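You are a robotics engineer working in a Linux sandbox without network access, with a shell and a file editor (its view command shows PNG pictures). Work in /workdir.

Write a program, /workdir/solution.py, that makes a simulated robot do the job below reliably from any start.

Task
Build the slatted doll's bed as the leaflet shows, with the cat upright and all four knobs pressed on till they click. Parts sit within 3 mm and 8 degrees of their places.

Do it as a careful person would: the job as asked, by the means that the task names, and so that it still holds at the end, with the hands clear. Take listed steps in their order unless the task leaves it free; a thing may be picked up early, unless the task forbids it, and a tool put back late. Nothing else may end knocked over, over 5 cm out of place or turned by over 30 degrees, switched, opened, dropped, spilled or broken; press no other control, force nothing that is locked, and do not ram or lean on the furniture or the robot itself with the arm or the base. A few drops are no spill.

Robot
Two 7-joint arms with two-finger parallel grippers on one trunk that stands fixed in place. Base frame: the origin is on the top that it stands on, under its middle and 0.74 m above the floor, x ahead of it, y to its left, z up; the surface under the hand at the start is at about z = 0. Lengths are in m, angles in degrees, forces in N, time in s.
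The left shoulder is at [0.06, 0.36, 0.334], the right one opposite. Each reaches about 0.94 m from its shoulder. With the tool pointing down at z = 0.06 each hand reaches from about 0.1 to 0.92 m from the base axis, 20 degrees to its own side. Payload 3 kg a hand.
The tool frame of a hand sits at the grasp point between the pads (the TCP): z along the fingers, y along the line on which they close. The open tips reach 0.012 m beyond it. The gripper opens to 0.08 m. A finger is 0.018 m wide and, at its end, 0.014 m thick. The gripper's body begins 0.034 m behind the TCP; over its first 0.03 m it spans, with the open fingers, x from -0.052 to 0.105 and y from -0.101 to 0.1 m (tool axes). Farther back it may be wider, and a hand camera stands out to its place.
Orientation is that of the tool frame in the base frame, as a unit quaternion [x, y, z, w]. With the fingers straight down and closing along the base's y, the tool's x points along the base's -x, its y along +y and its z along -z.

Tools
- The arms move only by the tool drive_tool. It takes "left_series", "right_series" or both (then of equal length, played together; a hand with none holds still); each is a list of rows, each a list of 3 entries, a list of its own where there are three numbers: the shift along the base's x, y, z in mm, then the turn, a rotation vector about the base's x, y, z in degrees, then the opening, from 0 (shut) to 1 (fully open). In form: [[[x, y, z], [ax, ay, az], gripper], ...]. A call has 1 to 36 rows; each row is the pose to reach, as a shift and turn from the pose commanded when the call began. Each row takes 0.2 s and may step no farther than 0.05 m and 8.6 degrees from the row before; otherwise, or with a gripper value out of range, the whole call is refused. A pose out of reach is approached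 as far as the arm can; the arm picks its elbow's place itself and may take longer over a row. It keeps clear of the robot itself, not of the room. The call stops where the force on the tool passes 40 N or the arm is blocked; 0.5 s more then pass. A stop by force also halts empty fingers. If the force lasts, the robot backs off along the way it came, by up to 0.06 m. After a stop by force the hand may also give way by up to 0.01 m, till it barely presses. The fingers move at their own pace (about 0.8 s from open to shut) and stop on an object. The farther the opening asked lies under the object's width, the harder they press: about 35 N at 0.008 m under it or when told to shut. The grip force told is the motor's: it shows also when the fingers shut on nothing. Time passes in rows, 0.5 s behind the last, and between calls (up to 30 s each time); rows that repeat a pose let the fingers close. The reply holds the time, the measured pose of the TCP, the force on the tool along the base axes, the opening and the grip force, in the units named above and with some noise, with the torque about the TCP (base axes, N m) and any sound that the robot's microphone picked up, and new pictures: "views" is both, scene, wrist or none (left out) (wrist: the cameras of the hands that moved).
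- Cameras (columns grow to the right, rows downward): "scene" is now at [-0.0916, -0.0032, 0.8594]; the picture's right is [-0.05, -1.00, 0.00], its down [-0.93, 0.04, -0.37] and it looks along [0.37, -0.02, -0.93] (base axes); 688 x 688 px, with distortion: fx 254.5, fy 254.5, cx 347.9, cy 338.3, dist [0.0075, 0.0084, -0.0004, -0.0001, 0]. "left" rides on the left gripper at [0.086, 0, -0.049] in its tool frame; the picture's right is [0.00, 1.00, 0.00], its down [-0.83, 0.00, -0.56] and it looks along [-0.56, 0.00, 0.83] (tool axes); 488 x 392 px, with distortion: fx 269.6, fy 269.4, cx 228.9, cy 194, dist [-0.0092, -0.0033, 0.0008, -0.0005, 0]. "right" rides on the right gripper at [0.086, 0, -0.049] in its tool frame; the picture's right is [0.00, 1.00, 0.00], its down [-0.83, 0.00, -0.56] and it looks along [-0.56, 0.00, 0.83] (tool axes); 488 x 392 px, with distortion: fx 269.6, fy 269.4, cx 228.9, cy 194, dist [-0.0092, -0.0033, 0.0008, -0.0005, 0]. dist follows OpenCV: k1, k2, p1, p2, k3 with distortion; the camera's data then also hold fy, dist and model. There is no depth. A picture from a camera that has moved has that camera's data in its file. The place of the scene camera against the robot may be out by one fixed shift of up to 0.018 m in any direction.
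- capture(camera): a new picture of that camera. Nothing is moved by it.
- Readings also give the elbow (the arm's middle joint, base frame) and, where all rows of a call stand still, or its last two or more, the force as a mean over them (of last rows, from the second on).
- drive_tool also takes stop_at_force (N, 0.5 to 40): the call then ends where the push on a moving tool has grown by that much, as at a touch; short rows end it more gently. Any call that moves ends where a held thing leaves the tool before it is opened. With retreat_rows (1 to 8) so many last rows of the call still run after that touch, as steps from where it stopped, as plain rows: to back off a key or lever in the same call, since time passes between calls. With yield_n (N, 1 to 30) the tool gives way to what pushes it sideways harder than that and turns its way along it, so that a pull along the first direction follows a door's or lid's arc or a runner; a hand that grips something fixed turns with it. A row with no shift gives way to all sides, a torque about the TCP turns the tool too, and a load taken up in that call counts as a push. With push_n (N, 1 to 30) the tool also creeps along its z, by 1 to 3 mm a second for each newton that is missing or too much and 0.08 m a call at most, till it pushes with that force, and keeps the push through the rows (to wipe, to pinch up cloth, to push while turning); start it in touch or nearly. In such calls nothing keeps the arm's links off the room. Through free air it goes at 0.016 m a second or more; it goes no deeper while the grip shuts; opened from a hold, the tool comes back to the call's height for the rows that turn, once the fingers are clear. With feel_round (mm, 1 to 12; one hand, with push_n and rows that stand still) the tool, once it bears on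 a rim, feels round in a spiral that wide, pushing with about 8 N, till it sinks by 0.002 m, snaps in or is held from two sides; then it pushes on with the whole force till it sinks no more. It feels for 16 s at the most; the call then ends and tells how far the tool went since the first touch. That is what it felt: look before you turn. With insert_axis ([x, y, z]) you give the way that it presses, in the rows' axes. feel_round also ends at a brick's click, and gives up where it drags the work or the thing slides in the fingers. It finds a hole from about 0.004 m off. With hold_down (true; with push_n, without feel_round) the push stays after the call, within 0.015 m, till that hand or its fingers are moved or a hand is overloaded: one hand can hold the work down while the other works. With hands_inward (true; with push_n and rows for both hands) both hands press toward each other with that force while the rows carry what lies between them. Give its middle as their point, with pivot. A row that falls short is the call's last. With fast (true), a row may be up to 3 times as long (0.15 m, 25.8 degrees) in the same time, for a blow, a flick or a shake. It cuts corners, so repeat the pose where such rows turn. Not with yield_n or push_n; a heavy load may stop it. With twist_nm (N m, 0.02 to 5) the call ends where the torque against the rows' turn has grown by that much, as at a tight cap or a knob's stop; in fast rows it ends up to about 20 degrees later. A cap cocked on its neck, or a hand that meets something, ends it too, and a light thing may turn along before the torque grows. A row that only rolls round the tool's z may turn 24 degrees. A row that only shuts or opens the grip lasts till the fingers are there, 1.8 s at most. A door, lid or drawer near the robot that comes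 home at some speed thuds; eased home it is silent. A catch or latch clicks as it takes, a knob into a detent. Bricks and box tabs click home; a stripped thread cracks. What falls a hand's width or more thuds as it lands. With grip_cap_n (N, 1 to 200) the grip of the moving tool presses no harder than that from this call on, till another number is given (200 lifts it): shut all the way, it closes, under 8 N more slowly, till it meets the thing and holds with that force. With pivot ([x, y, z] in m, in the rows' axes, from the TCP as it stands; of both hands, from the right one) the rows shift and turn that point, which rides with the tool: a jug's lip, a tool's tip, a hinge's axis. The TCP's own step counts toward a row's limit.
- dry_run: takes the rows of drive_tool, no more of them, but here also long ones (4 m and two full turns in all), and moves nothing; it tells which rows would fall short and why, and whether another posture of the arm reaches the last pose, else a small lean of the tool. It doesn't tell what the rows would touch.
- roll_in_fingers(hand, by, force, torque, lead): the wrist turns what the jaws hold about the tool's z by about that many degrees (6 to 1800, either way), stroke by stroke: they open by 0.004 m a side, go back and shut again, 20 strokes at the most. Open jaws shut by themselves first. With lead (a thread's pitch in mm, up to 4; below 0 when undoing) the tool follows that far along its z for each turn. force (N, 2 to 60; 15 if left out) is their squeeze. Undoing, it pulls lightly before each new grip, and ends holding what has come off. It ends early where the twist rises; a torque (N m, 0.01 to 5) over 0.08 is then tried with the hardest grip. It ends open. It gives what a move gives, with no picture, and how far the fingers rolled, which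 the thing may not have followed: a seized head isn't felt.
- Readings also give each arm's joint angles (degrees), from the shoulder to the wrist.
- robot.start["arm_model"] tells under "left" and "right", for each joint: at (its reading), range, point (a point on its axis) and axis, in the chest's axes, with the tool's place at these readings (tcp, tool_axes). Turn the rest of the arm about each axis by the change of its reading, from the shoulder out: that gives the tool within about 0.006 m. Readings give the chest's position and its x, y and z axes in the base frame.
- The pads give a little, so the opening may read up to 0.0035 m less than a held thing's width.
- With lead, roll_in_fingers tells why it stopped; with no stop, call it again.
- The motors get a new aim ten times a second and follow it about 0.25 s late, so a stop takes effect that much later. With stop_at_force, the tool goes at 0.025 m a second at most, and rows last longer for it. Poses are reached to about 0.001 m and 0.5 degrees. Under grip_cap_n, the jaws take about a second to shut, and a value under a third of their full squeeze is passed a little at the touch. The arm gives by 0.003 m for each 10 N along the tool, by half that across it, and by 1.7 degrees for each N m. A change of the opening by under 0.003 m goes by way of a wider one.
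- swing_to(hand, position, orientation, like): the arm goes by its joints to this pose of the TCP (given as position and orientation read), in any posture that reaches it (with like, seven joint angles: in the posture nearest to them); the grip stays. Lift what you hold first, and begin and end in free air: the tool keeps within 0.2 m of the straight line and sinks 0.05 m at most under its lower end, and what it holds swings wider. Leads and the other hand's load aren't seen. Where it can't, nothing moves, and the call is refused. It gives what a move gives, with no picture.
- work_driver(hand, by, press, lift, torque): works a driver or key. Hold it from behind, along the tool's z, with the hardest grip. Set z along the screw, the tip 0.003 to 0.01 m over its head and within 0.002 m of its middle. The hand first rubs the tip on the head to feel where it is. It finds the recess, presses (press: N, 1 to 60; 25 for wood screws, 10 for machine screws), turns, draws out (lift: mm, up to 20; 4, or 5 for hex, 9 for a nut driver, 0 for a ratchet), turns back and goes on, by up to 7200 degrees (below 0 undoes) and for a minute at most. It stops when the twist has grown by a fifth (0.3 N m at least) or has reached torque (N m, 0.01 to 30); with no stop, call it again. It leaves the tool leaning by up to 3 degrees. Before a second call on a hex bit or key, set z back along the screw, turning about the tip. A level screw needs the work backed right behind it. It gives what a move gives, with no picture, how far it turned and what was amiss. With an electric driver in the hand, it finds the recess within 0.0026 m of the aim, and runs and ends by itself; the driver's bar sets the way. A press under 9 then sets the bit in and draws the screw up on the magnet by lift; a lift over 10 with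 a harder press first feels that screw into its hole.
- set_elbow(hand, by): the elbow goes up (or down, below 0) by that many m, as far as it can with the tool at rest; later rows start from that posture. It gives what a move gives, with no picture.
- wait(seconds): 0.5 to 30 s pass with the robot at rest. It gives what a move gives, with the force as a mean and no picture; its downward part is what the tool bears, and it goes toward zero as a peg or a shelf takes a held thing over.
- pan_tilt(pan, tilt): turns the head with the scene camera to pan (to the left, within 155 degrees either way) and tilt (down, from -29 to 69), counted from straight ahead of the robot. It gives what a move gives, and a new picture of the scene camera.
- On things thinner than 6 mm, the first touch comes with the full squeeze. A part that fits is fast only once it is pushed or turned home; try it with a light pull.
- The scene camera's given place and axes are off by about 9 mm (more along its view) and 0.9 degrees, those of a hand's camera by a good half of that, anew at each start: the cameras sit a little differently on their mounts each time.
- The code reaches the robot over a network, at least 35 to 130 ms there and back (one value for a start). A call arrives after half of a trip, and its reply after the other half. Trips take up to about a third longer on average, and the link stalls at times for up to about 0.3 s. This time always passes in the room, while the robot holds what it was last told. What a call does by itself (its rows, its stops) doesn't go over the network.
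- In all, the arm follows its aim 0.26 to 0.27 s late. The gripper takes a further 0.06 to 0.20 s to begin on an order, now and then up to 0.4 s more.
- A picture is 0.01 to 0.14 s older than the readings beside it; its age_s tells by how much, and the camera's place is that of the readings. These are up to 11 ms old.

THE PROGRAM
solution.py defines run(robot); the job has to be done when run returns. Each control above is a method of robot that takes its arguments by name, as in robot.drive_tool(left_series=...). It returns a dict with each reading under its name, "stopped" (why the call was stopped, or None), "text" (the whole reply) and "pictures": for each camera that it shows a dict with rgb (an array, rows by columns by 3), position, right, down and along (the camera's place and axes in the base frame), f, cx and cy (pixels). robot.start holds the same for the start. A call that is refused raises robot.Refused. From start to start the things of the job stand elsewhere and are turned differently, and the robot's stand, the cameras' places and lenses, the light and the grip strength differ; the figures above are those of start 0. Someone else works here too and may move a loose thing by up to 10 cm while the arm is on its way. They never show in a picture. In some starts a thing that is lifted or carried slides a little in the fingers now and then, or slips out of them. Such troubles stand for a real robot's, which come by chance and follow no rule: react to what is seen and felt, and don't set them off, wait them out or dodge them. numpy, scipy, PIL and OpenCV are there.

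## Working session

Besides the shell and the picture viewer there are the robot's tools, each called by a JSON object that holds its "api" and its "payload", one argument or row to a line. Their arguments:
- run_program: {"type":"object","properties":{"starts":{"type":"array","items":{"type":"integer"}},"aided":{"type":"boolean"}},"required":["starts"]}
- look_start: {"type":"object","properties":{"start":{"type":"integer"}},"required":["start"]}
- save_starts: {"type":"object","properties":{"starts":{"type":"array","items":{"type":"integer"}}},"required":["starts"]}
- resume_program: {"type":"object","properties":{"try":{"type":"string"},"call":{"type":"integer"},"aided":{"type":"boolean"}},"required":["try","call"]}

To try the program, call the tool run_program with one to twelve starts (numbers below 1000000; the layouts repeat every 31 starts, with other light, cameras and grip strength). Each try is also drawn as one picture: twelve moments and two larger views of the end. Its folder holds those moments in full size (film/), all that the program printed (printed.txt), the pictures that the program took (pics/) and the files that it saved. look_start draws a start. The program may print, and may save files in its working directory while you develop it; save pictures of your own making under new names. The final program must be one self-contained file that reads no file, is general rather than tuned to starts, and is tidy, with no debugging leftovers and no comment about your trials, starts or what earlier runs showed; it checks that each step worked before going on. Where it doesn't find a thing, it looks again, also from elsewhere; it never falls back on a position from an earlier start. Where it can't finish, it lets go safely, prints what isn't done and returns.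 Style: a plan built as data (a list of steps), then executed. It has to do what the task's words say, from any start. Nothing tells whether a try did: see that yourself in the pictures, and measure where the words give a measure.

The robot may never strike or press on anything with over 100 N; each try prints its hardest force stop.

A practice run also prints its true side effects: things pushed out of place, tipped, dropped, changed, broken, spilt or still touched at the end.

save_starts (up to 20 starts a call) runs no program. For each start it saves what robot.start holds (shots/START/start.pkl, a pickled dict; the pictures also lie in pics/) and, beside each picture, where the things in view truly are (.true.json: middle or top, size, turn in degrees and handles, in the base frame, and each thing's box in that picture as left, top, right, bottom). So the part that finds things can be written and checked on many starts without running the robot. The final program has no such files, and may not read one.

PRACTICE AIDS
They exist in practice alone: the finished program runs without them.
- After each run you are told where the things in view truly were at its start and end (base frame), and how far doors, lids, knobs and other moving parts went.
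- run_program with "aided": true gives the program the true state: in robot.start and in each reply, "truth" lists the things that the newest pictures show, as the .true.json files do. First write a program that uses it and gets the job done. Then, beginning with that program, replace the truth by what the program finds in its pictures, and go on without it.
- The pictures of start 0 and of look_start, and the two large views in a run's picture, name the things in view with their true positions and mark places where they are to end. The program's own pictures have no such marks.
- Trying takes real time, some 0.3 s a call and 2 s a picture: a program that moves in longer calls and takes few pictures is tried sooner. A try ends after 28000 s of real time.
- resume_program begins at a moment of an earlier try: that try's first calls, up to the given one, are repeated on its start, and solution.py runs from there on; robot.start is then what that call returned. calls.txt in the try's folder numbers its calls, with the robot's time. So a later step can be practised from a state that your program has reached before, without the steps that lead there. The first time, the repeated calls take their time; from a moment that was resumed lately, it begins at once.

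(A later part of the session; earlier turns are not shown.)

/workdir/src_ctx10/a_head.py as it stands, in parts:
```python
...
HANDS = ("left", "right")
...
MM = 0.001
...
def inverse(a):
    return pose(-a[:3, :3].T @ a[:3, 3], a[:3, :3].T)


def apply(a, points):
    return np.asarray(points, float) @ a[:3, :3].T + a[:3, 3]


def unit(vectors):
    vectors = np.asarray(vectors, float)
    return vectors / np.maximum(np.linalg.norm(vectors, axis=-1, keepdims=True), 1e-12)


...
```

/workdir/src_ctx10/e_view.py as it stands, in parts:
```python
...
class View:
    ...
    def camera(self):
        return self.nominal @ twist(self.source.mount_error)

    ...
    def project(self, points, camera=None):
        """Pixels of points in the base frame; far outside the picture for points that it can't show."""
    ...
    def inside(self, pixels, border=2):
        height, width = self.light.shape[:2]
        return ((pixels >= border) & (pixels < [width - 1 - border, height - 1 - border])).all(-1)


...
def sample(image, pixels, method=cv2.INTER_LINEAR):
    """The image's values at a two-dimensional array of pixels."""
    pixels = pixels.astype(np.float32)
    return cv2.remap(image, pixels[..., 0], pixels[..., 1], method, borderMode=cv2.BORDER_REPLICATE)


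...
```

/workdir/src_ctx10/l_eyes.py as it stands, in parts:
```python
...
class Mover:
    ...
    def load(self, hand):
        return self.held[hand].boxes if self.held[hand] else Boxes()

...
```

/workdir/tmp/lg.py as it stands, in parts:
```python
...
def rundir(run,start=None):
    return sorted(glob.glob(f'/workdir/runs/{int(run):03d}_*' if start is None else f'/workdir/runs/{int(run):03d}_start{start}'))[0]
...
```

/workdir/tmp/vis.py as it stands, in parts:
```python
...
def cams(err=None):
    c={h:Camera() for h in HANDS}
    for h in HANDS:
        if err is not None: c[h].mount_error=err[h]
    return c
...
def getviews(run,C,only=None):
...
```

```bash
cd /workdir && cat src/e_view.py; cat tmp/lg.py; cat tmp/vis.py | head -40
```

```text
# ---------------------------------------------------------------- pictures and fitting shapes to them

TO_LINEAR = ((np.arange(256) / 255) ** 2.2).astype(np.float32)
PAINTS = {"table": [((0, 0, 0), (0.24, 0.3, 9))],
          "orange": [((0.76, -1.8, 0), (0.38, 0.9, 9))],
          "brown": [((0.68, -0.5, -0.8), (0.2, 0.3, 1.5))],
          "purple": [((0.47, 0.65, 0), (0.35, 0.35, 9))],
          "pink": [((1.05, 0.22, 0), (0.45, 0.25, 9))],
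          "pale": [((0.37, -0.55, 0.3), (0.17, 0.25, 1.5)), ((0.52, -0.74, 0.4), (0.16, 0.22, 0.8))],
          "white": [((0.13, -0.09, 1.0), (0.2, 0.2, 0.8)), ((0.29, -0.19, 0.2), (0.17, 0.17, 0.65))]}


class Camera:
    """What has been learnt of a camera: how it sits on its mount, and the tint that the table has in it."""

    def __init__(self):
        self.mount_error, self.tints = np.zeros(6), []


class View:
    """A picture from a hand's camera. What is learnt of that camera later on applies to it as well."""

    def __init__(self, picture, source, tool, body):
        axes = Rotation.from_matrix(np.array([picture["right"], picture["down"], picture["along"]]).T).as_matrix()
        self.lens, self.source, self.body = picture, source, body
        self.light = TO_LINEAR[picture["rgb"]]
        self.tool = pose(tool[:3, 3], axes @ MOUNT[:3, :3].T)
        self.nominal = self.tool @ MOUNT
        if self.nominal[2, 3] > 0.33:
            source.tints.append(np.median(self.log_colours()[:260:4, ::4].reshape(-1, 3), 0))

    @property
    def camera(self):
        return self.nominal @ twist(self.source.mount_error)

    def log_colours(self):
        """Per pixel the logarithms of red to green, of blue to green and of the brightness."""
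        mix = np.float32([[1, -1, 0], [0, -1, 1], [1 / 3] * 3])
        return cv2.transform(np.log(cv2.GaussianBlur(self.light, (0, 0), 0.8) + 0.003), mix)

    def colours(self):
        """The same, as differences from the table round about, which takes out the light and the camera's cast."""
        colours = self.log_colours()
        small, tint = colours[4::8, 4::8].copy(), np.median(self.source.tints, 0).astype(np.float32)
        table = np.zeros_like(small) + np.float32([tint[0], tint[1], np.median(small[..., 2])])
        width = min(0.05 * self.lens["f"] / self.nominal[2, 3] / 8, 12)
        for spread in ((0.17, 0.2, 9), (0.1, 0.12, 0.5), (0.08, 0.1, 0.35)):
            weight = np.exp(-0.5 * (((small - table) / np.float32(spread)) ** 2).sum(2, keepdims=True))
            table = ((cv2.GaussianBlur(small * weight, (0, 0), width) + 0.01 * table)
                     / (cv2.GaussianBlur(weight, (0, 0), width)[..., None] + 0.01))
        return colours - cv2.resize(table, colours.shape[1::-1])

    def uncovered(self, boxes):
        """A mask of the pixels that show neither these boxes nor the robot."""
        boxes, mask = boxes + self.body, np.ones(self.light.shape[:2], np.float32)
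        own = CORNERS[:, None] * boxes.half[:, None, None] + boxes.skin[:, None, None, None] * STAR
        where = inverse(self.camera) @ boxes.where
        for seen in own.reshape(len(boxes), -1, 3) @ where[:, :3, :3].transpose(0, 2, 1) + where[:, None, :3, 3]:
            if seen[:, 2].max() > 0.01:
                pixels = seen[:, :2] / np.maximum(seen[:, 2:], 0.01) * self.lens["f"] + [self.lens["cx"], self.lens["cy"]]
                cv2.fillConvexPoly(mask, cv2.convexHull(pixels.round().astype(np.int32)), 0)
        return mask

    def edge_field(self):
        """Per pixel, the doubled angle across the edge there as a vector: about 1 long on an edge of any contrast."""
        soft = cv2.GaussianBlur(np.log(self.light + 0.01), (0, 0), 0.7)
        across, down = (cv2.Scharr(soft, -1, *way, scale=1 / 32) for way in ((1, 0), (0, 1)))
        xx, yy, xy = (across * across).sum(2), (down * down).sum(2), (across * down).sum(2)
        level = 1.6 * cv2.GaussianBlur(xx + yy, (0, 0), 1.6) + 4 * np.median(xx + yy) + 0.001
        return np.dstack([xx - yy, 2 * xy]) / level[..., None]

    def project(self, points, camera=None):
        """Pixels of points in the base frame; far outside the picture for points that it can't show."""
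        seen = apply(inverse(self.camera if camera is None else camera), points)
        depth = np.maximum(seen[..., 2], 0.005)
        a, b = np.clip(seen[..., 0] / depth, -2, 2), np.clip(seen[..., 1] / depth, -2, 2)
        a = np.where(seen[..., 2] > 0.005, a, 2.0)
        k1, k2, p1, p2 = self.lens["dist"][:4]
        r2 = a * a + b * b
        bulge = 1 + k1 * r2 + k2 * r2 * r2
        u = self.lens["f"] * (a * bulge + 2 * p1 * a * b + p2 * (r2 + 2 * a * a)) + self.lens["cx"]
        v = self.lens["fy"] * (b * bulge + p1 * (r2 + 2 * b * b) + 2 * p2 * a * b) + self.lens["cy"]
        return np.stack([u, v], -1)

    def inside(self, pixels, border=2):
        height, width = self.light.shape[:2]
        return ((pixels >= border) & (pixels < [width - 1 - border, height - 1 - border])).all(-1)


def likeness(colours, paint):
    """How much colours, as differences from the table's, look like a paint: from 0 to 1."""
    misses = [(((colours - middle) / spread) ** 2).sum(-1) for middle, spread in np.float32(PAINTS[paint])]
    return 1 / (1 + np.min(misses, 0) ** 3)


def sample(image, pixels, method=cv2.INTER_LINEAR):
    """The image's values at a two-dimensional array of pixels."""
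    pixels = pixels.astype(np.float32)
    return cv2.remap(image, pixels[..., 0], pixels[..., 1], method, borderMode=cv2.BORDER_REPLICATE)


def visible_edges(view, shape, at, blockers, spacing=3.0):
    """Edge points (in the shape's axes) that the view shows, their pixels and their normals in the picture."""
    eye = view.camera[:3, 3]
    own_eye = apply(inverse(at), eye)
    points, tangents = shape.edges(own_eye, view.lens["f"], spacing)
    world = apply(at, points)
    pixels = view.project(world)
    run = view.project(apply(at, points + 1e-4 * tangents)) - pixels
    keep = view.inside(pixels) & (np.abs(run).max(1) > 0)
    keep[keep] = ~hidden(points[keep], own_eye, shape.cores, -0.4 * MM)
    keep[keep] = ~hidden(world[keep], eye, view.body + blockers, 0.7 * MM)
    run = unit(run[keep])
    return points[keep], pixels[keep], np.stack([-run[:, 1], run[:, 0]], 1)


def contrast_across(view, pixels, normals, reach):
    """The change of colour at quarter pixels along each normal, up to reach to both sides."""
    steps = np.arange(-reach - 1.0, reach + 1.01, 0.25)
    lines = pixels[:, None] + steps[None, :, None] * normals[:, None]
    along = normals[:, None, ::-1] * [1, -1]
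    profile = sum(sample(view.light, lines + k * along, cv2.INTER_CUBIC) for k in (-1, 0, 1)) / 3
    profile /= np.sqrt(np.maximum(profile.mean(1, keepdims=True), 0) + 0.01)
    return steps[2:-2], np.linalg.norm(profile[:, 4:] - profile[:, :-4], axis=2)


def match_edges(view, pixels, normals, reach):
    """How far along its normal each point's edge is in the picture, and how much that is worth (0 to 1)."""
    steps, change = contrast_across(view, pixels, normals, reach)
    middle = change[:, 2:-2]
    peaks = (middle >= change[:, 1:-3]) & (middle >= change[:, 3:-1])
    merit = peaks * np.sqrt(middle) * np.exp(-0.7 * (steps[2:-2] / reach) ** 2)
    rows, best = np.arange(len(pixels)), merit.argmax(1) + 2
    before, top, after = change[rows, best - 2], change[rows, best], change[rows, best + 2]
    offset = steps[best] + np.clip(0.25 * (before - after) / np.minimum(before - 2 * top + after, -1e-6), -0.3, 0.3)
    return offset, np.clip((top - 0.015) / 0.06, 0, 1) * (merit.max(1) > 0)


def fit(model, spread, reaches=(3.0, 2.0, 1.5)):
    """Fits parameters, expected at zero with this spread, to the edges in pictures.

    model(values) lists (view, camera pose, shape, its pose, boxes in the way).
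    Returns the values, their covariance and the share of the edges that the pictures bear out.
    """
    spread = np.array(spread, float)
    values, information, agreement = np.zeros(len(spread)), np.eye(len(spread)), 0.0
    for reach in reaches:
        matches = []
        for view, camera, shape, at, blockers in model(values * spread):
            seen_at = view.camera @ inverse(camera) @ at
            points, pixels, normals = visible_edges(view, shape, seen_at, blockers.moved(seen_at @ inverse(at)))
            offset, worth = match_edges(view, pixels, normals, reach) if len(points) else (np.zeros(0),) * 2
            matches.append((points, pixels + offset[:, None] * normals, normals, worth))
        worth = np.concatenate([m[3] for m in matches])
        if worth.sum() < 6:
            return values * spread, np.diag(spread ** 2), 0.0

        def misses(x):
            return np.concatenate([((view.project(apply(at, points), camera) - aim) * normals).sum(1)
                                   for (view, camera, _, at, _), (points, aim, normals, _) in
                                   zip(model(x * spread), matches)])

        miss = misses(values)
        slopes = np.stack([misses(values + 1e-3 * e) - miss for e in np.eye(len(values))], 1) / 1e-3
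        step = np.zeros(len(values))
        for scale in np.geomspace(reach / 2, reach / 5, 6):
            weight = worth / (1 + ((miss + slopes @ step) / scale) ** 2) ** 1.5
            information = (slopes.T * weight) @ slopes + np.eye(len(values))
            step = -np.linalg.solve(information, slopes.T @ (weight * miss) + values)
        values = values + step
        agreement = float((np.sqrt(worth) * (np.abs(miss + slopes @ step) < 0.8)).mean())
    return values * spread, np.linalg.inv(information) * np.outer(spread, spread), agreement


def search(views, shape, at, blockers, reach, turn_reach=0.0, step=None, doubt=8, plane=None):
    """Slides and turns a shape in the x-y plane of a pose, by default the level; gives the pose that suits best.

    The score is a mean over the edge points in view and so many more (doubt) that count for nothing.
    """
    plane = shift(*apply(at, shape.middle)) if plane is None else plane
    pixel_sizes = [np.linalg.norm(view.nominal[:3, 3] - plane[:3, 3]) / view.lens["f"] for view in views]
    step = step or max(reach / 8, 0.6 * min(pixel_sizes))
    line = np.arange(-np.ceil(reach / step), np.ceil(reach / step) + 1) * step
    slides = np.stack(np.meshgrid(line, line), -1).reshape(-1, 2)
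    lever = np.linalg.norm(apply(inverse(plane) @ at, shape.corners)[:, :2], axis=1).max()
    count = int(np.ceil(np.radians(turn_reach) * lever / (1.5 * step)))
    turned = [plane @ turn("z", angle) @ inverse(plane) @ at for angle in np.linspace(-turn_reach, turn_reach, 2 * count + 1)]
    total, counts = np.zeros((len(turned), len(slides))), np.full((len(turned), 1), doubt)
    for view, pixel in zip(views, pixel_sizes):
        field = None
        for k, candidate in enumerate(turned):
            points, pixels, normals = visible_edges(view, shape, candidate, blockers, max(2, shape.radius / pixel / 16))
            if not len(points):
                continue
            if field is None:
                field = cv2.GaussianBlur(view.edge_field, (0, 0), max(0.3, 0.5 * step / pixel))
            world = apply(candidate, points)
            slopes = np.stack([view.project(world + 1e-3 * e) - pixels for e in plane[:3, :2].T], 1) / 1e-3
            doubled = np.stack([normals[:, 0] ** 2 - normals[:, 1] ** 2, 2 * normals[:, 0] * normals[:, 1]], 1)
            total[k] += np.einsum("psk,pk->s", sample(field, pixels[:, None] + slides @ slopes), np.float32(doubled))
            counts[k] += len(points)
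    i, j = np.unravel_index((total / counts).argmax(), total.shape)
    return shift(*plane[:3, :2] @ slides[j]) @ turned[i], float(total[i, j] / counts[i, 0])
import pickle,sys,numpy as np,glob
sys.path.insert(0,'/workdir')
np.set_printoptions(precision=4,suppress=True,linewidth=170)
def rundir(run,start=None):
    return sorted(glob.glob(f'/workdir/runs/{int(run):03d}_*' if start is None else f'/workdir/runs/{int(run):03d}_start{start}'))[0]
def load(run,start=None):
    if isinstance(run,tuple): run,start=run
    out=[]
    with open(rundir(run,start)+'/log.pkl','rb') as f:
        while True:
            try: out.append(pickle.load(f))
            except Exception: break
    return out
import sys; sys.path.insert(0,'/workdir/tmp')
from lg import *
import glob
exec(''.join(open(f).read() for f in sorted(glob.glob('/workdir/src/[a-y]_*.py'))))
ERR0={'left':np.array([.58,-1.27,-3.13,6.15,6.29,2.37])*1e-3,'right':np.array([3.28,2.08,-2.14,8.83,3.01,0])*1e-3,'scene':np.zeros(6)}
def cams(err=None):
    c={h:Camera() for h in HANDS}
    for h in HANDS:
        if err is not None: c[h].mount_error=err[h]
    return c
def rtool(r,h): return pose(r[h+'_position'],Rotation.from_quat(r[h+'_orientation']).as_matrix())
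def getviews(run,C,only=None):
    V=[];last=None
    for i,(n,kw,r) in enumerate(load(run)):
        if 'left_position' in r: last=r
        if n!='capture' or (only is not None and not only(i,len(V))): continue
        for h,p in r.get('pictures',{}).items():
            if h=='scene': continue
            o=OTHER[h]; q=last[o+'_joint angles']
            body=MAST+PEDESTALS+arm_boxes(o,q)+hand_boxes(last[o+'_grip_width']).moved(rtool(last,o))+finger_boxes(last[h+'_grip_width']).moved(rtool(last,h))
            v=View(p,C[h],rtool(last,h),body); v.name=h; v.rgb=p['rgb']; v.call=i; v.r=last; V.append(v)
    return V
def draw(v,items,sc=4,crop=True,pad=14,gain=1.0,size=None,rot=True,boxes=None):
    im=cv2.resize(np.clip(v.rgb[...,::-1]*gain,0,255).astype('u1'),None,fx=sc,fy=sc,interpolation=cv2.INTER_CUBIC); allp=[]
    for it in items:
        shape,at=it[:2]; bl=it[2] if len(it)>2 else Boxes()
        P,uv,n=visible_edges(v,shape,at,bl); allp.append(uv)
        for u in uv: cv2.circle(im,tuple(int(round(c*4)) for c in (u+0.5)*sc-0.5),4,(0,0,255),-1,cv2.LINE_AA,2)
    for w,h in (zip(boxes.where,boxes.half+boxes.skin[:,None]) if boxes is not None else ()):
        if (apply(inverse(v.camera),apply(w,CORNERS*h))[:,2]<0.02).any(): continue
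        c=(v.project(apply(w,CORNERS*h))+0.5)*sc-0.5
        for i in range(8):
            for b in (1,2,4):
                if not i&b: cv2.line(im,tuple(int(a) for a in c[i]),tuple(int(a) for a in c[i|b]),(0,255,0),1,cv2.LINE_AA)
    if crop:
        allp=np.concatenate(allp)
        if len(allp)==0: return None
        lo=np.maximum(allp.min(0)-pad,0)*sc; hi=(allp.max(0)+pad)*sc
        im=im[int(lo[1]):int(hi[1]),int(lo[0]):int(hi[0])]
    if size: 
```

```bash
cd /workdir/tmp && cat > c1.py <<'EOF'
from vis import *
rows=[]
for s in (9312,9311,9330,9327,9305,9302,9308,9318,9307,9310,9317,9326):
    d=pickle.load(open(rundir(34,s)+'/stock.pkl','rb')); C=cams({h:d['cams'][h][0] for h in HANDS})
    V=getviews((34,s),C,lambda i,n:n<19)
    at=[a for n,a in d['loose'] if n=='panel'][0]
    ims=[]
    for v in V:
        eye=apply(inverse(at),v.camera[:3,3])-[0,0,.034]; sg=np.sign(eye[0])
        g=np.stack(np.meshgrid(sg*.003,np.arange(-52,52.1,.8)*MM*sg,np.arange(68,0,-.8)*MM,indexing='ij'),-1)[0].transpose(1,0,2)
        px=v.project(apply(at,g))
        if not v.inside(px).all(): continue
        area=abs(unit(eye)[0])/np.linalg.norm(eye)**2
        ims.append((area,sample(v.rgb,px,cv2.INTER_CUBIC)))
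    ims=[i for a,i in sorted(ims,key=lambda x:-x[0])[:2]]
    rows.append(np.vstack(ims))
im=np.vstack([np.hstack(rows[:6]),np.hstack(rows[6:])])
cv2.imwrite('cat.png',cv2.resize(im[...,::-1],None,fx=1.5,fy=1.5))
EOF
python c1.py
```

```text
(no output)
```

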